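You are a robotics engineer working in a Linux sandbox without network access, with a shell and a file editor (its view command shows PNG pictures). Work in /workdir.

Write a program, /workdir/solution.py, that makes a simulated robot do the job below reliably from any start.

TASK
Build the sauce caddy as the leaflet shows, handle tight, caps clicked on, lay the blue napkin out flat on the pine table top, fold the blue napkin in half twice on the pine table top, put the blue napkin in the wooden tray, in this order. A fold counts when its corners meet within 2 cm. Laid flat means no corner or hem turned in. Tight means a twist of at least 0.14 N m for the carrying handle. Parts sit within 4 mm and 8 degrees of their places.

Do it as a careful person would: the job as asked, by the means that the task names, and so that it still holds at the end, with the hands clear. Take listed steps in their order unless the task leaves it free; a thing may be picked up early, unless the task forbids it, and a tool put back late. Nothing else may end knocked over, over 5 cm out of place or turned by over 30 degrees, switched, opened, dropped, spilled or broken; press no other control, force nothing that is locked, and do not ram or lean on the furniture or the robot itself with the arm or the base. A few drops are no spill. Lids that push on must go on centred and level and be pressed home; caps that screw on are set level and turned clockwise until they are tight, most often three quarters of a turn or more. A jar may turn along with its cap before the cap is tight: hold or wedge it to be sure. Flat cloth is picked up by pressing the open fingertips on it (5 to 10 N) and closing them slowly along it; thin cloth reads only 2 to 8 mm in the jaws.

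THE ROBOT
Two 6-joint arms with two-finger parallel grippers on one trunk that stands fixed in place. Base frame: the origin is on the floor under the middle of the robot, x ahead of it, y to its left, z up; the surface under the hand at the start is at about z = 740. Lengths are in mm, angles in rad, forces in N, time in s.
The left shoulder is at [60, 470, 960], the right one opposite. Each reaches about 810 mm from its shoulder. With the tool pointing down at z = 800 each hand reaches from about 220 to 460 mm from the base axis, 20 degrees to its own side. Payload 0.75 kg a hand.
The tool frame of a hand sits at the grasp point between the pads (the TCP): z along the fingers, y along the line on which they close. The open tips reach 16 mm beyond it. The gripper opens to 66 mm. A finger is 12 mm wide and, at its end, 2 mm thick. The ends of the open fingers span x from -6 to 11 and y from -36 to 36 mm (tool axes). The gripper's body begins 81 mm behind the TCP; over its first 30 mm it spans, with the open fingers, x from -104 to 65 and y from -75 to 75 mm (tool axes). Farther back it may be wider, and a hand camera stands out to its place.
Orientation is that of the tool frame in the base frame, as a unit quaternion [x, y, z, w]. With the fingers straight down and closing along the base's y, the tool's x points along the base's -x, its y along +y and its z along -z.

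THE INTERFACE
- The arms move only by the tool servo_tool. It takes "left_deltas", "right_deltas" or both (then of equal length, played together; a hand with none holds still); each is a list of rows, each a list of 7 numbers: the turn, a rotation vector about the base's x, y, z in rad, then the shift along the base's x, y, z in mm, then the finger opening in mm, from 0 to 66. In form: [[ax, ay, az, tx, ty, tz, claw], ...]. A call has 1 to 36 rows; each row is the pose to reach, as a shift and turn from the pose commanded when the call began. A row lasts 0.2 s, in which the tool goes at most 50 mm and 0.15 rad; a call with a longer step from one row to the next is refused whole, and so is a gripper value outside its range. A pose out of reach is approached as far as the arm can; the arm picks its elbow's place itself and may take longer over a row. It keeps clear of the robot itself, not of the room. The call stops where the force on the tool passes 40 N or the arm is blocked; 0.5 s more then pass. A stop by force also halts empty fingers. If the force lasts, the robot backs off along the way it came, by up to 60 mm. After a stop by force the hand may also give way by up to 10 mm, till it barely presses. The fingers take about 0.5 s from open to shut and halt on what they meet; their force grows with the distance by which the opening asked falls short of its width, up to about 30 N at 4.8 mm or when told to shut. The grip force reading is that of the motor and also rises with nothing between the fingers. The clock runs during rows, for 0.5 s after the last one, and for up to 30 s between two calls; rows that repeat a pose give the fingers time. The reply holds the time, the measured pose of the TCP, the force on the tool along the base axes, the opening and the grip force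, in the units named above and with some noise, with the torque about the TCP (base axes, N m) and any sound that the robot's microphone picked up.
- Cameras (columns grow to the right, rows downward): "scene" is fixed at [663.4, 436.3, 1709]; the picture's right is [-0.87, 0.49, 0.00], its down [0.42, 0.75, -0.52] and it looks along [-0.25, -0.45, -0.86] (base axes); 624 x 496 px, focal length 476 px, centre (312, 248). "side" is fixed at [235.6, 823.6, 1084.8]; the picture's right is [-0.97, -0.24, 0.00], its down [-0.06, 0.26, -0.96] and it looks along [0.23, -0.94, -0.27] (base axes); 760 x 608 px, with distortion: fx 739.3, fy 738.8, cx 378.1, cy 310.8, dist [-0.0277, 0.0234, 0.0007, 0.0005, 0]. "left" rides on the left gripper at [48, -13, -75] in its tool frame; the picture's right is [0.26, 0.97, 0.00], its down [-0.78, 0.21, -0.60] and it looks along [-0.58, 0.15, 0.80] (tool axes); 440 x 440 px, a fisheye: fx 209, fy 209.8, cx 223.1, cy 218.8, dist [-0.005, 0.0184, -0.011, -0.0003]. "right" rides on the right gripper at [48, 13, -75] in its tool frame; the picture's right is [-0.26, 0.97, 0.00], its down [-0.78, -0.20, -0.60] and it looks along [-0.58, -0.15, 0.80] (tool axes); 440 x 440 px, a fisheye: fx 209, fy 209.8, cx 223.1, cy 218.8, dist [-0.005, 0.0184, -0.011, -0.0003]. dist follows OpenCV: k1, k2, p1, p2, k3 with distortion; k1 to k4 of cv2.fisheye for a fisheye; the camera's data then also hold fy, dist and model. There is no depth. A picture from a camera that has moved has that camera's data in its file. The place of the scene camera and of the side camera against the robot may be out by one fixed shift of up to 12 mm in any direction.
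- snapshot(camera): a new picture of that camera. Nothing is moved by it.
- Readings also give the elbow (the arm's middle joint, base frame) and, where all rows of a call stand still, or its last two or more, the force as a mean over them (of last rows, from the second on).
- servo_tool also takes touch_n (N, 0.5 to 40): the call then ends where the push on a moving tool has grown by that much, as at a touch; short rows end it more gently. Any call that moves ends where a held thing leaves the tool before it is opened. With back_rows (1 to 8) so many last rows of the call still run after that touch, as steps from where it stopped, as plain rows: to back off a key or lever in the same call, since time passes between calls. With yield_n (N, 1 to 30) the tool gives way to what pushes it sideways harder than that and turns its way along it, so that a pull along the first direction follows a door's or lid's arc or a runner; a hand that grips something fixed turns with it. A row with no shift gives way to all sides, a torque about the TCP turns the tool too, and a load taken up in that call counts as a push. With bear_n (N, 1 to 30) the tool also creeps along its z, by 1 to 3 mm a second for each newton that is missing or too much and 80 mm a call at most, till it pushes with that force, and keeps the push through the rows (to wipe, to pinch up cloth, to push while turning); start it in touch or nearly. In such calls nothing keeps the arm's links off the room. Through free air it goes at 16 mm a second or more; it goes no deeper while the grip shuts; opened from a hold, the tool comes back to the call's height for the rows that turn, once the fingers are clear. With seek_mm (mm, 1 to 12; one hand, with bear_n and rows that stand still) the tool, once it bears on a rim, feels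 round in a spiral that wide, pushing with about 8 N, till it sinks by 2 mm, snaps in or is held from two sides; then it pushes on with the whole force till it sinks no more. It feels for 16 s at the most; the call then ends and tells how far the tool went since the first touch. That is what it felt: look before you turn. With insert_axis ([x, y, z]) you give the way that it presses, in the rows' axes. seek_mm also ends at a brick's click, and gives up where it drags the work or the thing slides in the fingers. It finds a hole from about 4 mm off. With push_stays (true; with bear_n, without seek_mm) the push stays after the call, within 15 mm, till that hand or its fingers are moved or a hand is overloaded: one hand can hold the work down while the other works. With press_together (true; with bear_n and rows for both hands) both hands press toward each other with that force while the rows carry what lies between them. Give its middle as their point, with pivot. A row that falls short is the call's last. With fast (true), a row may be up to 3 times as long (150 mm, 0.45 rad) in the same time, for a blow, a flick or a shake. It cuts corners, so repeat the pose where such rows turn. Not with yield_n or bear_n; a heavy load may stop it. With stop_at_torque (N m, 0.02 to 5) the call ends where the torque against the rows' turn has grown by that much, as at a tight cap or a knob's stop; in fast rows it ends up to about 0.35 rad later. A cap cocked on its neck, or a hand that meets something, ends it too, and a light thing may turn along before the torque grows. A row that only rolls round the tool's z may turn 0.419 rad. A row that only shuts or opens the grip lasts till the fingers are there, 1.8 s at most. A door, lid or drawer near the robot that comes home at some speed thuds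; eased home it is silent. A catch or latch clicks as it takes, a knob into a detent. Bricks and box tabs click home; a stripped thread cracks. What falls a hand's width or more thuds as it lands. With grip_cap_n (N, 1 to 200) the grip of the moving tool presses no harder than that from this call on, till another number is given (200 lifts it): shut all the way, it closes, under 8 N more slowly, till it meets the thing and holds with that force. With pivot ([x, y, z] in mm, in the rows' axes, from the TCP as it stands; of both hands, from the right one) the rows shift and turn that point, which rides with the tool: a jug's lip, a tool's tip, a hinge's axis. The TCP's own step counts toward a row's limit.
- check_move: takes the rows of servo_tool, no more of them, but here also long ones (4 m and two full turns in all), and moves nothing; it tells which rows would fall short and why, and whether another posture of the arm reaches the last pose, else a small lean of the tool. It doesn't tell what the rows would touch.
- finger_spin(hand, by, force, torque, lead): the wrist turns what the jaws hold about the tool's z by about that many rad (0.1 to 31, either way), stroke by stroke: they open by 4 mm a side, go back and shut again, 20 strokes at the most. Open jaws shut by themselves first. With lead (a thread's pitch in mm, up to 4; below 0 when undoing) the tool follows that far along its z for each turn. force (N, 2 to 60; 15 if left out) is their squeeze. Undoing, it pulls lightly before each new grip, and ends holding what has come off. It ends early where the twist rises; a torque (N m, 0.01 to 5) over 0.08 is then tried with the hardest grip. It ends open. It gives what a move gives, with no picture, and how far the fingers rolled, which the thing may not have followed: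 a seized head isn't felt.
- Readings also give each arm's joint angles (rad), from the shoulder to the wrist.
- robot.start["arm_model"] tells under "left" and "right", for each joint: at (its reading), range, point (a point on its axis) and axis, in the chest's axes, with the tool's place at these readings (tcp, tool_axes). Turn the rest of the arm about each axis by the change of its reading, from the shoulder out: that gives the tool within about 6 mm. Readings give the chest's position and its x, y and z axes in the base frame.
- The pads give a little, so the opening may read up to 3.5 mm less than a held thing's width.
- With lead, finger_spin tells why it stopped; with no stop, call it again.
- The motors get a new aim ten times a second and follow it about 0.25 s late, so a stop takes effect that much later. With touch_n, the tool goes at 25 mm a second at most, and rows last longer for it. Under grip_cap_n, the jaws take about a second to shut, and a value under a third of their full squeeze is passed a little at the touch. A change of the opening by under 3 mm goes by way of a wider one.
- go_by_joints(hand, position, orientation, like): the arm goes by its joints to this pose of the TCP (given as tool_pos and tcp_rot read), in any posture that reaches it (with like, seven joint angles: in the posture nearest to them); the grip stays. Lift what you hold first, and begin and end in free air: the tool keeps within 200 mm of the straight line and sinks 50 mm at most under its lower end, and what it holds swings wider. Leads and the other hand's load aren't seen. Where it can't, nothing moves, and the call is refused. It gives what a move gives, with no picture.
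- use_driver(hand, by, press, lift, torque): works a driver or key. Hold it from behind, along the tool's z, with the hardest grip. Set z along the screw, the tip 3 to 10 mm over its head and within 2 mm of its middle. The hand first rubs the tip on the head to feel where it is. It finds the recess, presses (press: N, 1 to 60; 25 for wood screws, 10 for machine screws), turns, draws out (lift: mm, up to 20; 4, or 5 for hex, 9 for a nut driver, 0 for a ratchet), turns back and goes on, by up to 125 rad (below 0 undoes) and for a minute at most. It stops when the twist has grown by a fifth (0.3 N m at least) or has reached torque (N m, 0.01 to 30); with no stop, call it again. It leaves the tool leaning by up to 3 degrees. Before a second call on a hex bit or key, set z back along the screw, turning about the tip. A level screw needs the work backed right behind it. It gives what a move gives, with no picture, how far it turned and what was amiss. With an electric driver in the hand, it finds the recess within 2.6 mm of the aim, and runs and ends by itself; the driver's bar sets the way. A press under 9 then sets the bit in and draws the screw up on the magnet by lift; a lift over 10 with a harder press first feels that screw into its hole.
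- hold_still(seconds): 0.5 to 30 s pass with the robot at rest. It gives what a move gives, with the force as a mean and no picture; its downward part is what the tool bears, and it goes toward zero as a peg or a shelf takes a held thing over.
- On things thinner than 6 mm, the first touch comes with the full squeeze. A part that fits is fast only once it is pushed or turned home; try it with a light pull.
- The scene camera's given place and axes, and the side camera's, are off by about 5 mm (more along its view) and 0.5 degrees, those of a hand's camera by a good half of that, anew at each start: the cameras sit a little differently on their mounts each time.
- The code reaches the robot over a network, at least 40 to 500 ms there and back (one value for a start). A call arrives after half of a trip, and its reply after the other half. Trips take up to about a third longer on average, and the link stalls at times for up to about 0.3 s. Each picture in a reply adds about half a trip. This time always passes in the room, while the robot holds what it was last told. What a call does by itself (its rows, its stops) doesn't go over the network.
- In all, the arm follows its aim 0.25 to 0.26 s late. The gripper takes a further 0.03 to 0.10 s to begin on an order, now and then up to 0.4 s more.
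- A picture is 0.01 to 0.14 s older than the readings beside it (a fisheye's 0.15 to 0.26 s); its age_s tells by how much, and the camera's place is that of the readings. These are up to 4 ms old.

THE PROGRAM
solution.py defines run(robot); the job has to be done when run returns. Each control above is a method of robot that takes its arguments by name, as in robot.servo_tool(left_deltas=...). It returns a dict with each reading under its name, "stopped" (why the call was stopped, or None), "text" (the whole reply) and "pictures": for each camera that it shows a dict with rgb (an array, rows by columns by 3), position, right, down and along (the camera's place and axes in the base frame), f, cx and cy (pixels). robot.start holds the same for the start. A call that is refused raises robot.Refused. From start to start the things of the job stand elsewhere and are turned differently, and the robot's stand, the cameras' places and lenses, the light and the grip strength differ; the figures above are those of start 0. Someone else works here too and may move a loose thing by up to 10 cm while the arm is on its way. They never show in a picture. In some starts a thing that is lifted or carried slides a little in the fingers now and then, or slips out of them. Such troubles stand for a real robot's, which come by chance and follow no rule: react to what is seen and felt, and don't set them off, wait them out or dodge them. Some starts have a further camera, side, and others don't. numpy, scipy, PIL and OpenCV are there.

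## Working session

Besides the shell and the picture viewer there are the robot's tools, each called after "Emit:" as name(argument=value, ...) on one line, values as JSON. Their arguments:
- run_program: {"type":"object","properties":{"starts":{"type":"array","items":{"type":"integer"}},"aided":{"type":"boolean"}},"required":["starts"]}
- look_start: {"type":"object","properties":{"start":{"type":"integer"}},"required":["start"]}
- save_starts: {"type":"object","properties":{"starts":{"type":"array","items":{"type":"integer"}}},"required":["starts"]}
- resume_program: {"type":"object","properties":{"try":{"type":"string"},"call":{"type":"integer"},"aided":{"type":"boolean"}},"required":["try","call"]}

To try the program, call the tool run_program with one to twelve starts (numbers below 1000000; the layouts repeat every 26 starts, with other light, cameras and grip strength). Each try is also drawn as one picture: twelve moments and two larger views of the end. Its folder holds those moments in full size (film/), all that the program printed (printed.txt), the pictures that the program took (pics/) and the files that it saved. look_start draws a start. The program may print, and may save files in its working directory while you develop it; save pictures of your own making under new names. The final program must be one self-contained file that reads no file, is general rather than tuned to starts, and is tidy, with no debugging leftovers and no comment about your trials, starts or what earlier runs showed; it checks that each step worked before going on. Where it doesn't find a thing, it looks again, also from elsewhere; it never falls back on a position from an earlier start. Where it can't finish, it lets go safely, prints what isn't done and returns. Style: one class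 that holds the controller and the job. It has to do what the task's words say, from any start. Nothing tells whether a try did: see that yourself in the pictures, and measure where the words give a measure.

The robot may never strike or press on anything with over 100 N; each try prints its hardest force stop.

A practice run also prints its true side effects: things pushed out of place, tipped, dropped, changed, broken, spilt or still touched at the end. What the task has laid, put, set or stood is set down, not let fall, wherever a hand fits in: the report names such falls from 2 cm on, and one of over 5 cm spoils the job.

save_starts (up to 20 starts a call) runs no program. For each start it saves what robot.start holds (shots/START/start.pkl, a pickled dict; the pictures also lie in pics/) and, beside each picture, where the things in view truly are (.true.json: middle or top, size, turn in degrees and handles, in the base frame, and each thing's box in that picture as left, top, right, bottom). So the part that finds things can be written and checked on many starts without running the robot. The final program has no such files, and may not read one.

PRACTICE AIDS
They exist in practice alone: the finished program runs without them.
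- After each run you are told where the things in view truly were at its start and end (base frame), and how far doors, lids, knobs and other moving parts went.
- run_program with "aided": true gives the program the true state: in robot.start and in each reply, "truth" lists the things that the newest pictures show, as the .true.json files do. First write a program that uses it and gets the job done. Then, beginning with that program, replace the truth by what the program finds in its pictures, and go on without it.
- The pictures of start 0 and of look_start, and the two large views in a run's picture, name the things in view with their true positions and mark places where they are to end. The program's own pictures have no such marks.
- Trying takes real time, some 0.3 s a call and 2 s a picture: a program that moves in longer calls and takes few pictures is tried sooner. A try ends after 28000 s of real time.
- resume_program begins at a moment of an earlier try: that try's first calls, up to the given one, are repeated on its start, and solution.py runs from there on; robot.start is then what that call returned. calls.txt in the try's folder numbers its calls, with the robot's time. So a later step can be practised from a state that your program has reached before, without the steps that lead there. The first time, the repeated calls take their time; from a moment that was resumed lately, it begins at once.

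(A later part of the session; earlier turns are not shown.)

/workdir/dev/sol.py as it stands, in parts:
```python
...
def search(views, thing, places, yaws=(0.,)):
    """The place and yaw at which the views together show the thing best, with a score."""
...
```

Emit:
run_program(starts=[8,34,60,86,112,138,164,190,216,242,268,294], aided=true)

```text
start 8: the program ran to its end; ended at 662 s after 344 calls; force stops 1, the hardest at 40 N; side effects: none; picture: runs/090_start8/film.png
truly, at the start (base frame, mm): sauce caddy middle [387.0, 189.0, 760.0], turned 14.0 degrees; red squeeze bottle middle [521.0, 262.0, 787.0], turned -5.0 degrees; yellow squeeze bottle middle [565.0, 385.0, 787.0], turned -21.0 degrees; green squeeze bottle middle [473.0, 333.0, 787.0], turned -176.0 degrees; salt shaker middle [587.0, -340.0, 778.0], turned 22.0 degrees; carrying handle middle [523.0, -261.0, 811.0], turned -173.0 degrees; red nozzle cap middle [544.0, 456.0, 756.0], turned 23.0 degrees; yellow nozzle cap middle [427.0, 426.0, 756.0], turned -20.0 degrees; green nozzle cap middle [573.0, -16.0, 756.0], turned -116.0 degrees; blue napkin middle [447.0, -52.0, 761.0], its own corners [[450.0, -18.0, 741.0], [419.0, -131.0, 742.0], [411.0, -1.0, 741.0], [507.0, 41.0, 740.0]], 19% lying open; pine table top top [590.0, 0.0, 740.0], turned 90.0 degrees; tray top [377.0, -354.0, 745.0], turned -91.0 degrees; wooden tray middle [377.0, -354.0, 751.0], turned -91.0 degrees
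truly, at the end (base frame, mm): sauce caddy middle [364.0, 272.0, 760.0], turned 14.0 degrees; red squeeze bottle middle [521.0, 262.0, 787.0], turned -5.0 degrees; yellow squeeze bottle middle [565.0, 385.0, 787.0], turned -21.0 degrees; green squeeze bottle middle [473.0, 333.0, 787.0], turned -176.0 degrees; salt shaker middle [587.0, -340.0, 778.0], turned 22.0 degrees; carrying handle middle [430.0, -626.0, 811.0], turned 141.0 degrees; red nozzle cap middle [544.0, 456.0, 756.0], turned 23.0 degrees; yellow nozzle cap middle [427.0, 426.0, 756.0], turned -20.0 degrees; green nozzle cap middle [582.0, -659.0, 752.0], turned 163.0 degrees; blue napkin middle [333.0, 60.0, 743.0], its own corners [[274.0, 136.0, 748.0], [271.0, 136.0, 748.0], [279.0, 130.0, 754.0], [273.0, 120.0, 754.0]], 26% lying open; pine table top top [590.0, 0.0, 740.0], turned 90.0 degrees; tray top [377.0, -354.0, 745.0], turned -91.0 degrees; wooden tray middle [377.0, -354.0, 751.0], turned -91.0 degrees

start 34: the program ran to its end; ended at 550 s after 283 calls; force stops 0; side effects: none; picture: runs/090_start34/film.png
truly, at the start (base frame, mm): sauce caddy middle [387.0, 189.0, 760.0], turned 14.0 degrees; red squeeze bottle middle [521.0, 262.0, 787.0], turned -5.0 degrees; yellow squeeze bottle middle [565.0, 385.0, 787.0], turned -21.0 degrees; green squeeze bottle middle [473.0, 333.0, 787.0], turned -176.0 degrees; salt shaker middle [587.0, -340.0, 778.0], turned 22.0 degrees; carrying handle middle [523.0, -261.0, 811.0], turned -173.0 degrees; red nozzle cap middle [544.0, 456.0, 756.0], turned 23.0 degrees; yellow nozzle cap middle [427.0, 426.0, 756.0], turned -20.0 degrees; green nozzle cap middle [573.0, -16.0, 756.0], turned -116.0 degrees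; blue napkin middle [447.0, -52.0, 761.0], its own corners [[450.0, -18.0, 741.0], [419.0, -131.0, 742.0], [411.0, -1.0, 741.0], [507.0, 41.0, 740.0]], 19% lying open; pine table top top [590.0, 0.0, 740.0], turned 90.0 degrees; tray top [377.0, -354.0, 745.0], turned -91.0 degrees; wooden tray middle [377.0, -354.0, 751.0], turned -91.0 degrees; leaflet middle [765.0, 45.0, 873.0], turned -82.0 degrees
truly, at the end (base frame, mm): sauce caddy middle [364.0, 273.0, 760.0], turned 13.0 degrees; red squeeze bottle middle [521.0, 262.0, 787.0], turned -5.0 degrees; yellow squeeze bottle middle [565.0, 385.0, 787.0], turned -21.0 degrees; green squeeze bottle middle [473.0, 333.0, 787.0], turned -176.0 degrees; salt shaker middle [587.0, -340.0, 778.0], turned 22.0 degrees; carrying handle middle [429.0, -625.0, 811.0], turned 140.0 degrees; yellow nozzle cap middle [427.0, 426.0, 756.0], turned -20.0 degrees; green nozzle cap middle [558.0, -627.0, 756.0], turned -98.0 degrees; blue napkin middle [371.0, -356.0, 748.0], its own corners [[435.0, -282.0, 747.0], [437.0, -284.0, 747.0], [435.0, -296.0, 758.0], [434.0, -286.0, 748.0]], 26% lying open; pine table top top [590.0, 0.0, 740.0], turned 90.0 degrees; tray top [377.0, -354.0, 745.0], turned -91.0 degrees; wooden tray middle [377.0, -354.0, 751.0], turned -91.0 degrees

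start 60: the program ran to its end; ended at 553 s after 277 calls; force stops 0; side effects: none; picture: runs/090_start60/film.png
truly, at the start (base frame, mm): sauce caddy middle [387.0, 189.0, 760.0], turned 14.0 degrees; red squeeze bottle middle [521.0, 262.0, 787.0], turned -5.0 degrees; yellow squeeze bottle middle [565.0, 385.0, 787.0], turned -21.0 degrees; green squeeze bottle middle [473.0, 333.0, 787.0], turned -176.0 degrees; salt shaker middle [587.0, -340.0, 778.0], turned 22.0 degrees; carrying handle middle [523.0, -261.0, 811.0], turned -173.0 degrees; red nozzle cap middle [544.0, 456.0, 756.0], turned 23.0 degrees; yellow nozzle cap middle [427.0, 426.0, 756.0], turned -20.0 degrees; green nozzle cap middle [573.0, -16.0, 756.0], turned -116.0 degrees; blue napkin middle [447.0, -52.0, 761.0], its own corners [[450.0, -18.0, 741.0], [419.0, -131.0, 742.0], [411.0, -1.0, 741.0], [507.0, 41.0, 740.0]], 19% lying open; pine table top top [590.0, 0.0, 740.0], turned 90.0 degrees; tray top [377.0, -354.0, 745.0], turned -91.0 degrees; wooden tray middle [377.0, -354.0, 751.0], turned -91.0 degrees
truly, at the end (base frame, mm): sauce caddy middle [371.0, 273.0, 760.0], turned 13.0 degrees; red squeeze bottle middle [521.0, 262.0, 787.0], turned -5.0 degrees; yellow squeeze bottle middle [565.0, 385.0, 787.0], turned -21.0 degrees; green squeeze bottle middle [473.0, 333.0, 787.0], turned -176.0 degrees; salt shaker middle [587.0, -340.0, 778.0], turned 22.0 degrees; carrying handle middle [428.0, -625.0, 811.0], turned 140.0 degrees; red nozzle cap middle [544.0, 456.0, 756.0], turned 23.0 degrees; yellow nozzle cap middle [427.0, 426.0, 756.0], turned -20.0 degrees; green nozzle cap middle [556.0, -627.0, 756.0], turned -99.0 degrees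; blue napkin middle [368.0, -360.0, 749.0], its own corners [[446.0, -299.0, 747.0], [445.0, -310.0, 746.0], [405.0, -286.0, 750.0], [419.0, -274.0, 751.0]], 26% lying open; pine table top top [590.0, 0.0, 740.0], turned 90.0 degrees; tray top [377.0, -354.0, 745.0], turned -91.0 degrees; wooden tray middle [377.0, -354.0, 751.0], turned -91.0 degrees

start 86: the program ran to its end; ended at 562 s after 262 calls; force stops 0; side effects: none; picture: runs/090_start86/film.png
truly, at the start (base frame, mm): sauce caddy middle [387.0, 189.0, 760.0], turned 14.0 degrees; red squeeze bottle middle [521.0, 262.0, 787.0], turned -5.0 degrees; yellow squeeze bottle middle [565.0, 385.0, 787.0], turned -21.0 degrees; green squeeze bottle middle [473.0, 333.0, 787.0], turned -176.0 degrees; salt shaker middle [587.0, -340.0, 778.0], turned 22.0 degrees; carrying handle middle [523.0, -261.0, 811.0], turned -173.0 degrees; red nozzle cap middle [544.0, 456.0, 756.0], turned 23.0 degrees; yellow nozzle cap middle [427.0, 426.0, 756.0], turned -20.0 degrees; green nozzle cap middle [573.0, -16.0, 756.0], turned -116.0 degrees; blue napkin middle [447.0, -52.0, 761.0], its own corners [[450.0, -18.0, 741.0], [419.0, -131.0, 742.0], [411.0, -1.0, 741.0], [507.0, 41.0, 740.0]], 19% lying open; pine table top top [590.0, 0.0, 740.0], turned 90.0 degrees; tray top [377.0, -354.0, 745.0], turned -91.0 degrees; wooden tray middle [377.0, -354.0, 751.0], turned -91.0 degrees
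truly, at the end (base frame, mm): sauce caddy middle [344.0, 268.0, 760.0], turned 14.0 degrees; red squeeze bottle middle [521.0, 262.0, 787.0], turned -5.0 degrees; yellow squeeze bottle middle [565.0, 385.0, 787.0], turned -21.0 degrees; green squeeze bottle middle [473.0, 333.0, 787.0], turned -176.0 degrees; salt shaker middle [587.0, -340.0, 778.0], turned 22.0 degrees; carrying handle middle [430.0, -626.0, 811.0], turned 141.0 degrees; red nozzle cap middle [544.0, 456.0, 756.0], turned 23.0 degrees; yellow nozzle cap middle [427.0, 426.0, 756.0], turned -20.0 degrees; green nozzle cap middle [556.0, -628.0, 756.0], turned -99.0 degrees; blue napkin middle [317.0, 44.0, 745.0], its own corners [[262.0, 117.0, 752.0], [262.0, 123.0, 743.0], [257.0, 91.0, 748.0], [251.0, 112.0, 741.0]], 25% lying open; pine table top top [590.0, 0.0, 740.0], turned 90.0 degrees; tray top [377.0, -354.0, 745.0], turned -91.0 degrees; wooden tray middle [377.0, -354.0, 751.0], turned -91.0 degrees

start 112: the program ran to its end; ended at 628 s after 308 calls; force stops 0; side effects: none; picture: runs/090_start112/film.png
truly, at the start (base frame, mm): sauce caddy middle [387.0, 189.0, 760.0], turned 14.0 degrees; red squeeze bottle middle [521.0, 262.0, 787.0], turned -5.0 degrees; yellow squeeze bottle middle [565.0, 385.0, 787.0], turned -21.0 degrees; green squeeze bottle middle [473.0, 333.0, 787.0], turned -176.0 degrees; salt shaker middle [587.0, -340.0, 778.0], turned 22.0 degrees; carrying handle middle [523.0, -261.0, 811.0], turned -173.0 degrees; red nozzle cap middle [544.0, 456.0, 756.0], turned 23.0 degrees; yellow nozzle cap middle [427.0, 426.0, 756.0], turned -20.0 degrees; green nozzle cap middle [573.0, -16.0, 756.0], turned -116.0 degrees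; blue napkin middle [447.0, -52.0, 761.0], its own corners [[450.0, -18.0, 741.0], [419.0, -131.0, 742.0], [411.0, -1.0, 741.0], [507.0, 41.0, 740.0]], 19% lying open; pine table top top [590.0, 0.0, 740.0], turned 90.0 degrees; tray top [377.0, -354.0, 745.0], turned -91.0 degrees; wooden tray middle [377.0, -354.0, 751.0], turned -91.0 degrees
truly, at the end (base frame, mm): sauce caddy middle [344.0, 267.0, 760.0], turned 14.0 degrees; red squeeze bottle middle [521.0, 262.0, 787.0], turned -5.0 degrees; yellow squeeze bottle middle [565.0, 385.0, 787.0], turned -21.0 degrees; green squeeze bottle middle [473.0, 333.0, 787.0], turned -176.0 degrees; salt shaker middle [587.0, -340.0, 778.0], turned 22.0 degrees; carrying handle middle [429.0, -625.0, 811.0], turned 141.0 degrees; red nozzle cap middle [544.0, 456.0, 756.0], turned 23.0 degrees; yellow nozzle cap middle [427.0, 426.0, 756.0], turned -20.0 degrees; blue napkin middle [316.0, 32.0, 746.0], its own corners [[254.0, 96.0, 741.0], [363.0, 2.0, 767.0], [247.0, 113.0, 747.0], [257.0, 115.0, 744.0]], 25% lying open; pine table top top [590.0, 0.0, 740.0], turned 90.0 degrees; tray top [377.0, -354.0, 745.0], turned -91.0 degrees; wooden tray middle [377.0, -354.0, 751.0], turned -91.0 degrees

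start 138: the program ran to its end; ended at 607 s after 305 calls; force stops 0; side effects: none; picture: runs/090_start138/film.png
truly, at the start (base frame, mm): sauce caddy middle [387.0, 189.0, 760.0], turned 14.0 degrees; red squeeze bottle middle [521.0, 262.0, 787.0], turned -5.0 degrees; yellow squeeze bottle middle [565.0, 385.0, 787.0], turned -21.0 degrees; green squeeze bottle middle [473.0, 333.0, 787.0], turned -176.0 degrees; salt shaker middle [587.0, -340.0, 778.0], turned 22.0 degrees; carrying handle middle [523.0, -261.0, 811.0], turned -173.0 degrees; red nozzle cap middle [544.0, 456.0, 756.0], turned 23.0 degrees; yellow nozzle cap middle [427.0, 426.0, 756.0], turned -20.0 degrees; green nozzle cap middle [573.0, -16.0, 756.0], turned -116.0 degrees; blue napkin middle [447.0, -52.0, 761.0], its own corners [[450.0, -18.0, 741.0], [419.0, -131.0, 742.0], [411.0, -1.0, 741.0], [507.0, 41.0, 740.0]], 19% lying open; pine table top top [590.0, 0.0, 740.0], turned 90.0 degrees; tray top [377.0, -354.0, 745.0], turned -91.0 degrees; wooden tray middle [377.0, -354.0, 751.0], turned -91.0 degrees
truly, at the end (base frame, mm): sauce caddy middle [345.0, 270.0, 760.0], turned 16.0 degrees; red squeeze bottle middle [521.0, 262.0, 787.0], turned -5.0 degrees; yellow squeeze bottle middle [565.0, 385.0, 787.0], turned -21.0 degrees; green squeeze bottle middle [473.0, 333.0, 787.0], turned -176.0 degrees; salt shaker middle [587.0, -340.0, 778.0], turned 22.0 degrees; carrying handle middle [428.0, -626.0, 811.0], turned 140.0 degrees; red nozzle cap middle [544.0, 456.0, 756.0], turned 23.0 degrees; yellow nozzle cap middle [427.0, 426.0, 756.0], turned -20.0 degrees; green nozzle cap middle [555.0, -627.0, 756.0], turned -98.0 degrees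; blue napkin middle [340.0, 64.0, 743.0], its own corners [[269.0, 129.0, 741.0], [275.0, 124.0, 741.0], [275.0, 132.0, 745.0], [268.0, 128.0, 746.0]], 26% lying open; pine table top top [590.0, 0.0, 740.0], turned 90.0 degrees; tray top [375.0, -356.0, 745.0], turned -90.0 degrees; wooden tray middle [375.0, -356.0, 751.0], turned -90.0 degrees

start 164: the program ran to its end; ended at 524 s after 281 calls; force stops 0; side effects: none; picture: runs/090_start164/film.png
truly, at the start (base frame, mm): sauce caddy middle [387.0, 189.0, 760.0], turned 14.0 degrees; red squeeze bottle middle [521.0, 262.0, 787.0], turned -5.0 degrees; yellow squeeze bottle middle [565.0, 385.0, 787.0], turned -21.0 degrees; green squeeze bottle middle [473.0, 333.0, 787.0], turned -176.0 degrees; salt shaker middle [587.0, -340.0, 778.0], turned 22.0 degrees; carrying handle middle [523.0, -261.0, 811.0], turned -173.0 degrees; red nozzle cap middle [544.0, 456.0, 756.0], turned 23.0 degrees; yellow nozzle cap middle [427.0, 426.0, 756.0], turned -20.0 degrees; green nozzle cap middle [573.0, -16.0, 756.0], turned -116.0 degrees; blue napkin middle [447.0, -52.0, 761.0], its own corners [[450.0, -18.0, 741.0], [419.0, -131.0, 742.0], [411.0, -1.0, 741.0], [507.0, 41.0, 740.0]], 19% lying open; pine table top top [590.0, 0.0, 740.0], turned 90.0 degrees; tray top [377.0, -354.0, 745.0], turned -91.0 degrees; wooden tray middle [377.0, -354.0, 751.0], turned -91.0 degrees
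truly, at the end (base frame, mm): sauce caddy middle [366.0, 274.0, 760.0], turned 13.0 degrees; red squeeze bottle middle [521.0, 262.0, 787.0], turned -5.0 degrees; yellow squeeze bottle middle [565.0, 385.0, 787.0], turned -21.0 degrees; green squeeze bottle middle [473.0, 333.0, 787.0], turned -176.0 degrees; salt shaker middle [587.0, -340.0, 778.0], turned 22.0 degrees; carrying handle middle [429.0, -625.0, 811.0], turned 141.0 degrees; red nozzle cap middle [544.0, 456.0, 756.0], turned 23.0 degrees; yellow nozzle cap middle [427.0, 426.0, 756.0], turned -20.0 degrees; green nozzle cap middle [555.0, -627.0, 756.0], turned -95.0 degrees; blue napkin middle [376.0, -358.0, 748.0], its own corners [[433.0, -282.0, 754.0], [446.0, -288.0, 746.0], [445.0, -310.0, 753.0], [441.0, -292.0, 749.0]], 26% lying open; pine table top top [590.0, 0.0, 740.0], turned 90.0 degrees; tray top [377.0, -354.0, 745.0], turned -91.0 degrees; wooden tray middle [377.0, -354.0, 751.0], turned -91.0 degrees

start 190: the program ran to its end; ended at 535 s after 280 calls; force stops 0; side effects: none; picture: runs/090_start190/film.png
truly, at the start (base frame, mm): sauce caddy middle [387.0, 189.0, 760.0], turned 14.0 degrees; red squeeze bottle middle [521.0, 262.0, 787.0], turned -5.0 degrees; yellow squeeze bottle middle [565.0, 385.0, 787.0], turned -21.0 degrees; green squeeze bottle middle [473.0, 333.0, 787.0], turned -176.0 degrees; salt shaker middle [587.0, -340.0, 778.0], turned 22.0 degrees; carrying handle middle [523.0, -261.0, 811.0], turned -173.0 degrees; red nozzle cap middle [544.0, 456.0, 756.0], turned 23.0 degrees; yellow nozzle cap middle [427.0, 426.0, 756.0], turned -20.0 degrees; green nozzle cap middle [573.0, -16.0, 756.0], turned -116.0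 degrees; blue napkin middle [447.0, -52.0, 761.0], its own corners [[450.0, -18.0, 741.0], [419.0, -131.0, 742.0], [411.0, -1.0, 741.0], [507.0, 41.0, 740.0]], 19% lying open; pine table top top [590.0, 0.0, 740.0], turned 90.0 degrees; tray top [377.0, -354.0, 745.0], turned -91.0 degrees; wooden tray middle [377.0, -354.0, 751.0], turned -91.0 degrees; leaflet middle [765.0, 45.0, 873.0], turned -82.0 degrees
truly, at the end (base frame, mm): sauce caddy middle [365.0, 272.0, 760.0], turned 14.0 degrees; red squeeze bottle middle [521.0, 262.0, 787.0], turned -5.0 degrees; yellow squeeze bottle middle [565.0, 385.0, 787.0], turned -21.0 degrees; green squeeze bottle middle [473.0, 333.0, 787.0], turned -176.0 degrees; salt shaker middle [587.0, -340.0, 778.0], turned 22.0 degrees; carrying handle middle [430.0, -625.0, 811.0], turned 141.0 degrees; red nozzle cap middle [544.0, 456.0, 756.0], turned 23.0 degrees; yellow nozzle cap middle [427.0, 426.0, 756.0], turned -20.0 degrees; green nozzle cap middle [556.0, -628.0, 756.0], turned -99.0 degrees; blue napkin middle [351.0, -363.0, 751.0], its own corners [[391.0, -276.0, 756.0], [396.0, -284.0, 745.0], [385.0, -286.0, 755.0], [391.0, -287.0, 748.0]], 25% lying open; pine table top top [590.0, 0.0, 740.0], turned 90.0 degrees; tray top [377.0, -354.0, 745.0], turned -91.0 degrees; wooden tray middle [377.0, -354.0, 751.0], turned -91.0 degrees

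start 216: the program ran to its end; ended at 598 s after 294 calls; force stops 0; side effects: none; picture: runs/090_start216/film.png
truly, at the start (base frame, mm): sauce caddy middle [387.0, 189.0, 760.0], turned 14.0 degrees; red squeeze bottle middle [521.0, 262.0, 787.0], turned -5.0 degrees; yellow squeeze bottle middle [565.0, 385.0, 787.0], turned -21.0 degrees; green squeeze bottle middle [473.0, 333.0, 787.0], turned -176.0 degrees; salt shaker middle [587.0, -340.0, 778.0], turned 22.0 degrees; carrying handle middle [523.0, -261.0, 811.0], turned -173.0 degrees; red nozzle cap middle [544.0, 456.0, 756.0], turned 23.0 degrees; yellow nozzle cap middle [427.0, 426.0, 756.0], turned -20.0 degrees; green nozzle cap middle [573.0, -16.0, 756.0], turned -116.0 degrees; blue napkin middle [447.0, -52.0, 761.0], its own corners [[450.0, -18.0, 741.0], [419.0, -131.0, 742.0], [411.0, -1.0, 741.0], [507.0, 41.0, 740.0]], 19% lying open; pine table top top [590.0, 0.0, 740.0], turned 90.0 degrees; tray top [377.0, -354.0, 745.0], turned -91.0 degrees; wooden tray middle [377.0, -354.0, 751.0], turned -91.0 degrees
truly, at the end (base frame, mm): sauce caddy middle [366.0, 272.0, 760.0], turned 13.0 degrees; red squeeze bottle middle [521.0, 262.0, 787.0], turned -5.0 degrees; yellow squeeze bottle middle [565.0, 385.0, 787.0], turned -21.0 degrees; green squeeze bottle middle [473.0, 333.0, 787.0], turned -176.0 degrees; salt shaker middle [587.0, -340.0, 778.0], turned 22.0 degrees; carrying handle middle [426.0, -628.0, 811.0], turned 140.0 degrees; red nozzle cap middle [544.0, 456.0, 756.0], turned 23.0 degrees; yellow nozzle cap middle [427.0, 426.0, 756.0], turned -20.0 degrees; green nozzle cap middle [558.0, -629.0, 756.0], turned -100.0 degrees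; blue napkin middle [361.0, -366.0, 750.0], its own corners [[430.0, -297.0, 746.0], [413.0, -294.0, 746.0], [432.0, -314.0, 753.0], [428.0, -291.0, 746.0]], 26% lying open; pine table top top [590.0, 0.0, 740.0], turned 90.0 degrees; tray top [377.0, -354.0, 745.0], turned -91.0 degrees; wooden tray middle [377.0, -354.0, 751.0], turned -91.0 degrees

start 242: the program ran to its end; ended at 598 s after 264 calls; force stops 0; side effects: none; picture: runs/090_start242/film.png
truly, at the start (base frame, mm): sauce caddy middle [387.0, 189.0, 760.0], turned 14.0 degrees; red squeeze bottle middle [521.0, 262.0, 787.0], turned -5.0 degrees; yellow squeeze bottle middle [565.0, 385.0, 787.0], turned -21.0 degrees; green squeeze bottle middle [473.0, 333.0, 787.0], turned -176.0 degrees; salt shaker middle [587.0, -340.0, 778.0], turned 22.0 degrees; carrying handle middle [523.0, -261.0, 811.0], turned -173.0 degrees; red nozzle cap middle [544.0, 456.0, 756.0], turned 23.0 degrees; yellow nozzle cap middle [427.0, 426.0, 756.0], turned -20.0 degrees; green nozzle cap middle [573.0, -16.0, 756.0], turned -116.0 degrees; blue napkin middle [447.0, -52.0, 761.0], its own corners [[450.0, -18.0, 741.0], [419.0, -131.0, 742.0], [411.0, -1.0, 741.0], [507.0, 41.0, 740.0]], 19% lying open; pine table top top [590.0, 0.0, 740.0], turned 90.0 degrees; tray top [377.0, -354.0, 745.0], turned -91.0 degrees; wooden tray middle [377.0, -354.0, 751.0], turned -91.0 degrees
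truly, at the end (base frame, mm): sauce caddy middle [365.0, 274.0, 760.0], turned 13.0 degrees; red squeeze bottle middle [521.0, 262.0, 787.0], turned -5.0 degrees; yellow squeeze bottle middle [565.0, 385.0, 787.0], turned -21.0 degrees; green squeeze bottle middle [473.0, 333.0, 787.0], turned -176.0 degrees; salt shaker middle [587.0, -340.0, 778.0], turned 22.0 degrees; carrying handle middle [431.0, -626.0, 811.0], turned 140.0 degrees; red nozzle cap middle [544.0, 456.0, 756.0], turned 23.0 degrees; yellow nozzle cap middle [427.0, 426.0, 756.0], turned -20.0 degrees; blue napkin middle [357.0, 88.0, 743.0], its own corners [[282.0, 143.0, 750.0], [275.0, 142.0, 741.0], [292.0, 136.0, 749.0], [277.0, 136.0, 758.0]], 26% lying open; pine table top top [590.0, 0.0, 740.0], turned 90.0 degrees; tray top [377.0, -354.0, 745.0], turned -91.0 degrees; wooden tray middle [377.0, -354.0, 751.0], turned -91.0 degrees

start 268: the program ran to its end; ended at 618 s after 322 calls; force stops 0; side effects: none; picture: runs/090_start268/film.png
truly, at the start (base frame, mm): sauce caddy middle [387.0, 189.0, 760.0], turned 14.0 degrees; red squeeze bottle middle [521.0, 262.0, 787.0], turned -5.0 degrees; yellow squeeze bottle middle [565.0, 385.0, 787.0], turned -21.0 degrees; green squeeze bottle middle [473.0, 333.0, 787.0], turned -176.0 degrees; salt shaker middle [587.0, -340.0, 778.0], turned 22.0 degrees; carrying handle middle [523.0, -261.0, 811.0], turned -173.0 degrees; red nozzle cap middle [544.0, 456.0, 756.0], turned 23.0 degrees; yellow nozzle cap middle [427.0, 426.0, 756.0], turned -20.0 degrees; green nozzle cap middle [573.0, -16.0, 756.0], turned -116.0 degrees; blue napkin middle [447.0, -52.0, 761.0], its own corners [[450.0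, -18.0, 741.0], [419.0, -131.0, 742.0], [411.0, -1.0, 741.0], [507.0, 41.0, 740.0]], 19% lying open; pine table top top [590.0, 0.0, 740.0], turned 90.0 degrees; tray top [377.0, -354.0, 745.0], turned -91.0 degrees; wooden tray middle [377.0, -354.0, 751.0], turned -91.0 degrees
truly, at the end (base frame, mm): sauce caddy middle [366.0, 274.0, 760.0], turned 13.0 degrees; red squeeze bottle middle [521.0, 262.0, 787.0], turned -5.0 degrees; yellow squeeze bottle middle [565.0, 385.0, 787.0], turned -21.0 degrees; green squeeze bottle middle [473.0, 333.0, 787.0], turned -176.0 degrees; salt shaker middle [587.0, -340.0, 778.0], turned 22.0 degrees; carrying handle middle [429.0, -625.0, 811.0], turned 141.0 degrees; red nozzle cap middle [544.0, 456.0, 756.0], turned 23.0 degrees; yellow nozzle cap middle [427.0, 426.0, 756.0], turned -20.0 degrees; green nozzle cap middle [555.0, -627.0, 756.0], turned -95.0 degrees; blue napkin middle [338.0, 56.0, 744.0], its own corners [[249.0, 107.0, 741.0], [272.0, 118.0, 750.0], [272.0, 119.0, 741.0], [265.0, 92.0, 757.0]], 26% lying open; pine table top top [590.0, 0.0, 740.0], turned 90.0 degrees; tray top [377.0, -354.0, 745.0], turned -91.0 degrees; wooden tray middle [377.0, -354.0, 751.0], turned -91.0 degrees

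start 294: the program ran to its end; ended at 765 s after 375 calls; force stops 0; side effects: none; picture: runs/090_start294/film.png
truly, at the start (base frame, mm): sauce caddy middle [387.0, 189.0, 760.0], turned 14.0 degrees; red squeeze bottle middle [521.0, 262.0, 787.0], turned -5.0 degrees; yellow squeeze bottle middle [565.0, 385.0, 787.0], turned -21.0 degrees; green squeeze bottle middle [473.0, 333.0, 787.0], turned -176.0 degrees; salt shaker middle [587.0, -340.0, 778.0], turned 22.0 degrees; carrying handle middle [523.0, -261.0, 811.0], turned -173.0 degrees; red nozzle cap middle [544.0, 456.0, 756.0], turned 23.0 degrees; yellow nozzle cap middle [427.0, 426.0, 756.0], turned -20.0 degrees; green nozzle cap middle [573.0, -16.0, 756.0], turned -116.0 degrees; blue napkin middle [447.0, -52.0, 761.0], its own corners [[450.0, -18.0, 741.0], [419.0, -131.0, 742.0], [411.0, -1.0, 741.0], [507.0, 41.0, 740.0]], 19% lying open; pine table top top [590.0, 0.0, 740.0], turned 90.0 degrees; tray top [377.0, -354.0, 745.0], turned -91.0 degrees; wooden tray middle [377.0, -354.0, 751.0], turned -91.0 degrees
truly, at the end (base frame, mm): sauce caddy middle [367.0, 283.0, 760.0], turned 10.0 degrees; red squeeze bottle middle [578.0, 265.0, 787.0], turned 0.0 degrees; yellow squeeze bottle middle [565.0, 385.0, 787.0], turned -21.0 degrees; green squeeze bottle middle [473.0, 333.0, 787.0], turned -176.0 degrees; salt shaker middle [587.0, -340.0, 778.0], turned 22.0 degrees; carrying handle middle [426.0, -624.0, 811.0], turned 141.0 degrees; red nozzle cap middle [544.0, 456.0, 756.0], turned 23.0 degrees; yellow nozzle cap middle [427.0, 426.0, 756.0], turned -20.0 degrees; blue napkin middle [328.0, 71.0, 745.0], its own corners [[262.0, 126.0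, 741.0], [257.0, 127.0, 749.0], [234.0, 134.0, 746.0], [252.0, 105.0, 756.0]], 27% lying open; pine table top top [590.0, 0.0, 740.0], turned 90.0 degrees; tray top [377.0, -354.0, 745.0], turned -91.0 degrees; wooden tray middle [377.0, -354.0, 751.0], turned -91.0 degrees
```

```bash
cd /workdir/dev; python3 fs.py 90 | sed 's/down.*off \[\[/off [[/; s/ view \[[0-9,]*\] held.*down/ down/; s/ open \[[0-9,]*\]//g; s/ rim.*laid/ laid/' | cut -c1-200; python3 f2.py 90; grep -h "TIMEOUT\|LOST\|TILT\|PULL" ../runs/090_*/log.txt | tr '\n' ';' | sed 's/np.float64//g'
```

```text
== 8
  flat z[0,18,0,5] s[292,284,282,281]
  fold_across A @251 off [[8,6,6],[-1,1,1]] fl9
  fold_along A @290 swivelled [10,2] down [15,4]/30 wiped [15,3] wiped [12,3] off [12,3]/17 view [12,3] fl9
== 34
  flat z[0,3,0,0] s[281,290,290,279]
  fold_across B @167 off [[11,-17,6],[-3,4,0]] fl12
  fold_along B @203 swivelled [21,4] down [101,3]/124 wiped [116,6] wiped [14,5] off [14,5]/14 view [14,5] fl9
  tray @258 held [16,6]/16 laid [14,3]/18
== 60
  flat z[3,0,0,6] s[289,294,282,291]
  fold_across A @162 off [[4,-8,6],[-2,-8,9]] fl11
  fold_along A @197 swivelled [11,12] down [15,15]/37 wiped [10,14] wiped [25,13] off [25,14]/55 view [25,14] fl21
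  tray @252 held [23,13]/49 laid [18,11]/47
== 86
  flat z[2,4,0,0] s[286,297,292,289]
  fold_across B @172 off [[14,-16,18],[9,3,15]] fl10
  fold_along B @208 swivelled [32,17] down [29,6]/40 wiped [17,11] wiped [23,11] off [23,11]/33 view [23,11] fl16
== 112
  flat z[7,8,0,0] s[287,281,291,286]
  fold_across A @214 off [[-19,5,4],[-15,9,3]] fl9
  fold_along A @254 swivelled [20,18] down [134,19]/155 wiped [157,18] wiped [160,19] off [162,19]/162 view [162,19] fl14
== 138
  flat z[2,0,1,10] s[284,288,287,288]
  fold_across B @217 off [[2,-5,8],[-6,-6,1]] fl9
  fold_along B @252 swivelled [11,8] down [10,8]/38 wiped [21,8] wiped [8,8] off [8,8]/9 view [8,8] fl9
== 164
  flat z[0,0,0,0] s[291,288,282,294]
  fold_across A @166 off [[13,-17,14],[13,-5,13]] fl9
  fold_along A @203 swivelled [23,17] down [12,18]/33 wiped [15,17] wiped [14,17] off [14,17]/27 view [14,17] fl12
  tray @257 held [15,17]/28 laid [19,16]/30
== 190
  flat z[0,0,1,0] s[296,289,286,281]
  fold_across B @164 off [[0,-18,5],[7,18,18]] fl13
  fold_along B @200 swivelled [19,25] down [14,19]/28 wiped [17,15] wiped [15,13] off [15,13]/16 view [15,13] fl17
  tray @256 held [14,14]/16 laid [9,14]/15
== 216
  flat z[0,5,0,0] s[287,287,288,290]
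  fold_across A @174 off [[10,-6,18],[21,11,12]] fl13
  fold_along A @212 swivelled [21,19] down [17,14]/48 wiped [17,15] wiped [19,16] off [18,17]/22 view [18,17] fl13
  tray @270 held [19,16]/23 laid [24,17]/28
== 242
  flat z[0,0,0,12] s[292,288,292,290]
  fold_across B @175 off [[-1,1,0],[22,14,7]] fl9
  fold_along B @210 swivelled [3,24] down [4,15]/35 wiped [22,10] wiped [17,11] off [17,11]/20 view [17,11] fl7
== 268
  flat z[0,0,7,0] s[282,286,289,281]
  fold_across A @232 off [[-1,0,12],[6,5,11]] fl8
  fold_along A @267 swivelled [12,13] down [25,14]/46 wiped [28,8] wiped [27,9] off [27,9]/32 view [27,9] fl13
== 294
  flat z[10,0,4,0] s[270,262,280,279]
  fold_across B @232 fl131
  fold_across B @280 off [[-2,2,12],[3,-4,11]] fl17
  fold_along B @315 swivelled [36,10] down [20,10]/41 wiped [34,9] wiped [36,9] off [36,9]/36 view [36,9] fl12
== 090_start8 A
   view  (0,0,14) (2,1,14) (289,-11,5) (283,-3,1) 
       AIM left [0.6 1.8 0. ] -1.8        LANDED[3.5, -1.9, 0.3, 0.04]       SHUT[-0.9, -13.2, 0.9, 0.077]
   held  (11,-5,14) (14,-4,13) (269,-33,18) (261,-27,13) | (270,-33,15) (277,-120,7) g2.3 2.2
   up    (10,-5,14) (13,-3,13) (139,-29,120) (140,-15,119) | (141,-28,116) (147,-115,120) g2.3 2.0
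   down  (7,-3,14) (10,-1,13) (28,-21,16) (36,-9,18) | (31,-20,12) (33,-121,13) g2.3 2.3
   open  (5,-2,12) (7,-1,11) (15,-19,21) (21,-6,22) | (32,-18,10) (35,-123,11) g40.1 2.3
   open  (2,-2,9) (5,-2,9) (10,-19,15) (16,-9,16) | (-8,20,110) (35,-124,4) g40.1 39.8
   off   (0,-5,8) (3,-5,8) (2,-21,14) (8,-11,14) | (-7,19,111) (-8,-165,111) g40.1 39.8
== 090_start34 B
   view  (0,0,5) (4,2,5) (273,-6,7) (290,5,1) 
       AIM left [3.5 1.3 0. ] -3.3        LANDED[1.4, -0.5, 0.2, 0.061]       SHUT[-1.5, -11.8, 0.8, 0.09]
   held  (12,2,5) (16,4,4) (265,-8,25) (291,-2,1) | (272,-15,14) (274,-117,11) g1.9 1.9
   up    (9,1,3) (11,5,3) (139,-6,125) (195,-87,1) | (138,-17,115) (145,-118,116) g1.9 1.7
   down  (8,3,3) (5,4,4) (28,-5,23) (121,-39,4) | (23,-12,11) (21,-110,14) g1.9 1.7
   open  (6,-3,2) (2,0,4) (9,-4,8) (112,-36,3) | (22,-13,12) (20,-109,5) g40.3 1.7
   open  (8,-1,3) (4,2,5) (3,0,5) (115,-26,3) | (-14,24,108) (22,-107,5) g40.3 39.4
   off   (2,-7,1) (-2,-4,3) (-3,-6,3) (8,-4,11) | (-13,23,110) (-19,-147,105) g40.3 39.6
== 090_start60 A
   view  (0,0,1) (-8,2,9) (274,-7,7) (282,-2,1) 
       AIM left [0.4 2.9 0. ] -2.3        LANDED[5.9, -2.3, -0.1, 0.042]       SHUT[-2.4, -12.2, 0.7, 0.071]
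   held  (12,3,1) (5,5,10) (253,-20,27) (261,-28,17) | (258,-25,14) (269,-100,11) g2.4 1.9
   up    (4,3,1) (-6,3,10) (131,-13,128) (130,-27,120) | (129,-24,116) (136,-104,118) g2.2 1.9
   down  (-3,2,1) (-15,2,10) (15,-11,28) (8,-20,18) | (10,-16,14) (21,-108,15) g2.9 1.9
   open  (-4,1,1) (-17,0,8) (1,-25,23) (5,-25,20) | (11,-11,11) (28,-111,8) g40.1 2.0
   open  (-5,-3,1) (-18,-3,8) (-19,-39,11) (-4,-60,17) | (-38,26,108) (31,-112,6) g40.1 39.8
   off   (-42,-48,1) (-55,-49,7) (-68,-84,4) (-52,-100,15) | (-37,25,109) (-5,-161,105) g40.1 40.2
== 090_start86 B
   view  (0,0,4) (5,-7,19) (277,-24,19) (293,-10,1) 
       AIM left [ 1.7 -0.2  0. ] -1.0        LANDED[3.1, 0.7, 0.0, 0.062]       SHUT[0.3, -8.6, 0.5, 0.082]
   held  (12,-3,4) (17,-10,19) (269,-23,34) (276,-31,13) | (277,-29,15) (276,-130,7) g2.3 1.8
   up    (11,-3,4) (17,-10,19) (145,-9,132) (143,-30,115) | (147,-25,116) (147,-129,115) g2.0 2.0
   down  (8,-2,2) (8,-7,6) (37,-6,29) (25,-26,11) | (33,-19,13) (28,-122,14) g1.9 2.2
   open  (6,-3,3) (7,-10,12) (-3,-18,1) (11,-26,10) | (33,-19,12) (30,-123,5) g40.6 2.2
   open  (7,-3,3) (7,-9,12) (-5,-17,1) (5,-36,9) | (-2,19,109) (32,-122,4) g40.6 40.0
   off   (-8,-23,3) (-8,-29,12) (-19,-34,1) (-13,-55,8) | (-2,18,110) (-10,-160,105) g40.6 40.4
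== 090_start112 A
   view  (0,0,6) (6,16,12) (279,21,8) (279,1,4) 
       AIM left [0.3 3.1 0. ] -2.4        LANDED[-0.7, 0.1, 0.6, 0.043]       SHUT[-7.5, -10.3, 1.0, 0.072]
   held  (6,-3,6) (12,14,12) (256,-5,37) (277,-15,11) | (260,-7,18) (272,-103,8) g1.9 2.0
   up    (6,-2,6) (12,14,12) (139,3,137) (203,-94,23) | (140,-5,118) (144,-105,116) g1.9 2.0
   down  (6,2,1) (13,19,5) (20,0,33) (115,-95,32) | (21,-4,12) (23,-108,14) g1.9 2.0
   open  (6,-5,1) (11,13,5) (12,-6,31) (112,-97,33) | (22,-4,11) (22,-106,5) g40.1 2.0
   open  (17,6,1) (20,25,3) (10,23,6) (127,-84,29) | (-20,36,110) (23,-105,4) g40.1 40.0
   off   (-17,-30,1) (-14,-11,4) (-24,-13,7) (92,-124,27) | (-19,35,112) (-20,-148,106) g40.1 40.4
   view  (-17,-30,1) (-14,-11,4) (-24,-13,7) (92,-124,27) 
== 090_start138 B
   view  (0,0,1) (-5,7,1) (281,8,11) (284,11,2) 
       AIM left [0.  2.8 0. ] -2.0        LANDED[1.2, 0.1, 0.3, 0.059]       SHUT[-0.7, -10.2, 0.8, 0.085]
   held  (8,-5,1) (3,1,1) (268,-9,28) (267,-10,20) | (267,-8,14) (268,-111,11) g1.7 1.8
   up    (6,-5,1) (1,0,1) (139,-13,136) (138,-16,127) | (138,-14,121) (140,-109,117) g1.7 1.8
   down  (3,-6,1) (-2,0,1) (20,-17,27) (18,-19,17) | (20,-15,11) (18,-118,12) g1.7 1.9
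   open  (3,-5,1) (-2,0,1) (4,-5,21) (30,-44,25) | (21,-13,10) (19,-116,4) g40.7 1.8
   open  (3,-4,1) (-3,1,1) (-4,0,5) (7,-3,21) | (-12,24,111) (21,-116,4) g40.7 39.1
   off   (-1,-8,1) (-7,-3,1) (-8,-4,6) (-1,0,5) | (-11,24,112) (-17,-157,105) g40.7 39.8
== 090_start164 A
   view  (0,0,1) (-5,-12,12) (266,18,14) (282,30,1) 
       AIM left [3.2 4.7 0. ] -5.7        LANDED[0.2, -0.0, -0.2, 0.045]       SHUT[-3.0, -14.3, 0.4, 0.074]
   held  (12,-7,1) (8,-20,13) (259,2,26) (261,0,15) | (262,1,17) (283,-90,6) g2.4 2.2
   up    (10,-7,1) (8,-21,16) (139,-14,127) (139,-20,118) | (139,-17,118) (152,-108,111) g2.4 2.1
   down  (8,-8,1) (2,-22,11) (28,-24,22) (26,-29,11) | (29,-25,12) (40,-119,14) g2.4 2.1
   open  (7,-15,1) (3,-29,14) (11,-19,9) (41,-24,6) | (28,-26,12) (41,-118,5) g40.2 2.1
   open  (2,-21,1) (-4,-34,11) (7,-24,4) (19,-21,9) | (-16,10,110) (42,-118,5) g40.2 40.4
   off   (-24,-56,1) (-30,-69,10) (-20,-59,4) (-7,-55,9) | (-15,9,111) (5,-167,106) g40.2 40.4
== 090_start190 B
   view  (0,0,1) (19,-1,17) (270,0,8) (287,2,3) 
       AIM left [-2.4 -6.1  0. ] 6.0        LANDED[2.1, 1.1, 0.3, 0.063]       SHUT[0.9, -8.1, 0.6, 0.08]
   held  (11,-4,1) (32,-2,15) (262,-7,18) (270,-15,24) | (266,-11,15) (281,-108,7) g1.7 2.2
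   up    (6,-2,1) (26,0,15) (138,-6,119) (137,-17,127) | (137,-12,116) (147,-107,116) g1.7 2.2
   down  (5,-1,0) (17,4,14) (28,-1,16) (20,-11,22) | (24,-5,12) (21,-102,14) g1.7 2.2
   open  (4,-3,1) (3,9,12) (9,7,11) (6,-3,22) | (23,-5,12) (19,-99,10) g40.0 2.2
   open  (0,-7,0) (-5,-1,12) (3,-4,4) (0,-7,13) | (-11,28,112) (19,-101,5) g40.0 40.0
   off   (0,-7,1) (-6,-2,12) (3,-4,4) (-2,-11,16) | (-11,27,113) (-19,-139,108) g40.0 40.0
== 090_start216 A
   view  (0,0,6) (10,-10,20) (275,0,19) (282,10,1) 
       AIM left [-2.7 -5.1  0. ] 5.6        LANDED[5.9, -3.1, 0.2, 0.04]       SHUT[0.8, -16.8, 0.8, 0.076]
   held  (10,-5,6) (22,-12,19) (247,-8,27) (252,-11,14) | (261,-16,3) (269,-101,7) g2.0 2.1
   up    (9,-5,7) (21,-12,19) (139,5,133) (139,-6,121) | (139,-16,113) (147,-107,116) g2.0 2.1
   down  (7,-6,4) (15,-3,15) (40,-1,38) (35,-7,23) | (30,-13,12) (34,-106,14) g2.0 2.1
   open  (4,-7,2) (7,4,12) (18,8,36) (28,-1,29) | (30,-11,11) (35,-105,10) g40.0 2.1
   open  (-1,-15,3) (0,-2,11) (-9,-5,14) (8,2,16) | (-10,27,110) (37,-107,4) g40.0 39.4
   off   (-22,-46,2) (-22,-30,7) (-31,-32,9) (-14,-29,13) | (-10,26,111) (-5,-151,108) g40.0 39.6
== 090_start242 B
   view  (0,0,1) (12,-17,14) (292,5,1) (290,3,1) 
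       AIM left [1.2 0.7 0. ] -1.3        LANDED[0.0, -1.3, 0.5, 0.062]       SHUT[-2.9, -11.3, 0.7, 0.088]
   held  (9,-4,1) (22,-21,14) (272,-17,24) (272,-17,20) | (274,-19,19) (288,-115,8) g2.0 2.0
   up    (9,-4,1) (22,-21,14) (145,-19,123) (145,-20,119) | (146,-21,117) (156,-115,120) g2.0 1.9
   down  (3,-5,2) (13,-7,13) (28,-24,18) (27,-24,14) | (29,-24,12) (31,-119,11) g2.0 1.9
   open  (1,-5,1) (9,-5,11) (19,-18,23) (33,-36,22) | (29,-24,12) (32,-117,5) g40.6 1.9
   open  (9,5,1) (17,6,11) (14,0,22) (27,-2,9) | (-8,10,111) (33,-117,4) g40.6 39.8
   off   (7,3,1) (14,4,10) (9,-3,18) (24,-3,9) | (-8,9,112) (-3,-157,104) g40.6 40.0
== 090_start268 A
   view  (0,0,2) (5,-6,13) (285,-9,12) (284,-10,1) 
       AIM left [-3.3 -0.6  0. ] 2.9        LANDED[0.9, 0.0, -0.2, 0.038]       SHUT[-5.1, -12.1, 0.6, 0.066]
   held  (9,-2,2) (14,-8,13) (265,-30,41) (263,-32,16) | (265,-29,17) (270,-118,8) g2.2 1.8
   up    (8,-2,2) (13,-8,13) (141,-20,140) (139,-28,116) | (139,-24,117) (141,-116,118) g2.2 1.8
   down  (8,-2,1) (12,-9,13) (28,-20,38) (25,-23,13) | (26,-19,13) (26,-115,12) g2.4 1.8
   open  (8,-4,1) (9,-8,12) (1,-18,28) (17,-29,15) | (26,-18,12) (26,-114,6) g39.5 1.8
   open  (14,1,1) (14,0,9) (-1,-1,8) (18,-19,18) | (-14,24,109) (26,-114,5) g39.5 39.8
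   off   (0,-22,1) (0,-23,10) (-23,-34,1) (-7,-49,17) | (-13,23,110) (-15,-158,107) g39.5 39.6
== 090_start294 B
   view  (0,0,9) (-1,-2,19) (267,-4,26) (274,-4,1) 
       AIM left [-4.4 -2.   0. ] 4.4        LANDED[-0.1, -0.3, 0.3, 0.061]       SHUT[-3.2, -10.6, 0.2, 0.087]
   held  (5,-4,9) (5,-6,19) (264,-28,34) (257,-24,14) | (257,-23,15) (270,-108,6) g2.2 2.0
   up    (-4,-7,9) (-4,-10,19) (131,-21,138) (129,-20,117) | (131,-16,117) (141,-105,120) g2.2 2.0
   down  (-10,-4,1) (-11,-6,11) (-4,-30,32) (-2,-26,12) | (2,-22,11) (20,-112,11) g2.2 2.0
   open  (-10,-4,1) (-12,-7,12) (-16,-16,42) (-1,-28,17) | (1,-22,11) (20,-110,5) g39.8 2.0
   open  (-9,-3,1) (-13,-3,9) (-36,3,6) (-12,-19,21) | (-44,1,108) (21,-109,4) g39.8 39.5
   off   (-11,-6,1) (-16,-5,9) (-39,2,6) (-21,-27,16) | (-43,1,110) (-12,-154,105) g39.8 40.2
169 t380 PULL 29.376121800364388;214 t474 TIMEOUT 8.744046661115009;231 t501 TILT [(-0.48), (-0.0)];279 t582 TILT [(-0.15), (-0.64)];161 t364 PULL 50.458870298293675;217 t473 TIMEOUT 7.687120758870866;229 t496 TILT [(-0.15), (-0.15)];276 t569 TILT [(-0.15), (-0.64)];180 t360 TILT [(-0.3), (-0.15)];228 t436 TILT [(-0.15), (-0.64)];177 t368 TILT [(-0.3), (-0.15)];227 t444 TILT [(-0.15), (-0.64)];189 t412 TILT [(-0.15), (-0.3)];241 t504 TILT [(-0.15), (-0.64)];187 t454 TILT [(-0.3), (-0.3)];235 t547 TILT [(-0.15), (-0.64)];232 t478 TIMEOUT 12.440734453755223;244 t496 TILT [(-0.3), (-0.15)];293 t579 TILT [(-0.15), (-0.64)];232 t531 TIMEOUT 16.059280053046493;292 t636 TILT [(-0.3), (-0.15)];346 t725 TILT [(-0.15), (-0.64)];180 t375 TILT [(-0.3), (-0.15)];229 t456 TILT [(-0.15), (-0.64)];156 t349 PULL 28.751888032561965;174 t374 TILT [(-0.3), (-0.15)];223 t460 TILT [(-0.15), (-0.64)];251 t523 TIMEOUT 13.354735320069661;267 t545 TILT [(-0.15), (-0.15)];315 t619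 TILT [(-0.15), (-0.64)];185 t423 TILT [(-0.3), (-0.15)];233 t515 TILT [(-0.15), (-0.64)];
```

```bash
cd /workdir/dev; cat > f1.py <<'E'
"""fold 1 details, y mirrored so that + is inward; relative to the still corner"""
import sys,glob,re,numpy as np
f=lambda a:' '.join('(%s)'%','.join('%d'%x for x in p) for p in np.round(np.atleast_2d(a)))
for r in sys.argv[1:]:
 for d in sorted(glob.glob(f'/workdir/runs/{int(r):03d}_start*'),key=lambda d:int(d.split('start')[1])):
    step='';o=['','']
    for l in open(d+'/log.txt'):
        if m:=re.search(r'STEP (\w+)',l):
            step=m[1];ix=np.argsort(C[:,0]);near=sorted(ix[:2],key=lambda i:-C[i,1]);far=sorted(ix[2:],key=lambda i:-C[i,1]);V=C;o=['','']
        elif m:=re.search(r'^(\d+) .*(?:HANG|NAP) (\w+) (\[\[.*?\]\])',l):
            C=np.array(eval(m[3]),float);t=re.search(r'tips \[(.*?)\] \[(.*?)\].* g (.*)',l)
            if step=='fold_across' and t:
                for k,s in enumerate((-1,1)):
                    T=np.array(t[k+1].split(),float);O=C[near[k]]*(1,1,0)+(0,0,740);M=(1,s,1)
                    if m[2]=='held':o[k]+=' bite'+f(((V[far[k]]-T)*(1,-s,1))[:2])
                    if m[2] in('down','wiped'):o[k]+=' T'+f((T-O)*M)
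                    if m[2] in('down','open','off','smoothed'):o[k]+=' '+m[2]+f((C[far[k]]-O)*M)
            if step=='fold_across' and m[2]=='view' and 'off' in o[0]:
                for k in(0,1):print(d[15:17],d[23:],'LR'[k],o[k],'z1',C[near[k],2]-740)
                o=['','']
E
python3 f1.py 90
```

```text
90 8 L  bite(13,22) T(21,9,10) down(22,4,24) open(8,-6,8) T(-14,-26,5) off(8,-6,7) z1 1.0
90 8 R  bite(15,21) T(13,11,9) down(17,3,24) open(2,3,12) T(-15,-22,8) off(-1,1,14) z1 13.0
90 34 L  bite(18,12) T(25,18,8) down(22,22,12) open(12,16,7) T(-12,-35,8) off(11,17,7) z1 1.0
90 34 R  bite(17,19) T(15,23,9) down(16,22,20) open(23,41,21) T(12,12,8) off(-3,4,5) z1 5.0
90 60 L  bite(20,14) T(19,13,8) down(16,19,19) open(4,8,7) T(-16,-21,9) off(4,8,7) z1 1.0
90 60 R  bite(21,19) T(19,9,8) down(22,6,28) open(5,-3,21) T(-19,-23,7) off(-2,-8,10) z1 1.0
90 86 L  bite(16,18) T(22,21,8) down(17,24,7) open(21,23,12) T(-11,-16,9) off(14,16,19) z1 1.0
90 86 R  bite(13,18) T(29,19,7) down(25,22,15) open(28,21,30) T(-7,-12,9) off(9,3,19) z1 4.0
90 112 L  bite(11,18) T(16,16,8) down(18,12,5) open(-4,1,27) T(-12,-26,7) off(-19,-5,8) z1 4.0
90 112 R  bite(19,22) T(29,8,9) down(26,10,17) open(-1,9,20) T(-11,-14,9) off(-15,9,10) z1 7.0
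90 138 L  bite(15,14) T(23,15,7) down(20,21,27) open(5,7,17) T(-12,-16,10) off(2,5,11) z1 3.0
90 138 R  bite(20,18) T(18,15,8) down(18,14,29) open(3,0,23) T(-15,-19,9) off(-6,-6,2) z1 1.0
90 164 L  bite(18,17) T(30,14,8) down(26,19,7) open(19,20,12) T(-8,-17,8) off(13,17,15) z1 1.0
90 164 R  bite(16,19) T(16,18,8) down(17,15,11) open(19,15,21) T(-20,-17,9) off(13,-5,14) z1 1.0
90 190 L  bite(16,19) T(10,18,8) down(8,20,8) open(4,18,8) T(-17,-39,7) off(0,18,8) z1 3.0
90 190 R  bite(13,21) T(23,12,8) down(23,12,7) open(40,19,5) T(17,-1,8) off(7,18,18) z1 0.0
90 216 L  bite(16,15) T(23,10,10) down(26,18,5) open(21,14,16) T(-14,-22,10) off(10,6,19) z1 1.0
90 216 R  bite(19,24) T(22,19,8) down(22,16,7) open(41,22,2) T(-11,-18,9) off(21,11,18) z1 6.0
90 242 L  bite(11,21) T(21,18,10) down(19,17,28) open(3,6,18) T(-14,-17,9) off(-1,-1,1) z1 1.0
90 242 R  bite(17,19) T(23,19,10) down(22,21,8) open(26,18,4) T(-22,-20,8) off(22,14,8) z1 1.0
90 268 L  bite(16,16) T(20,11,8) down(18,15,7) open(5,3,22) T(-15,-19,10) off(-1,0,13) z1 1.0
90 268 R  bite(17,24) T(14,14,8) down(11,12,8) open(10,8,9) T(-20,-20,7) off(6,5,13) z1 2.0
90 294 L  bite(11,27) T(24,5,11) down(26,0,25) open(10,4,27) T(-5,-28,11) off(-2,-2,13) z1 1.0
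90 294 R  bite(12,23) T(19,13,7) down(19,10,12) open(12,7,21) T(-15,-19,10) off(3,-4,20) z1 9.0
```

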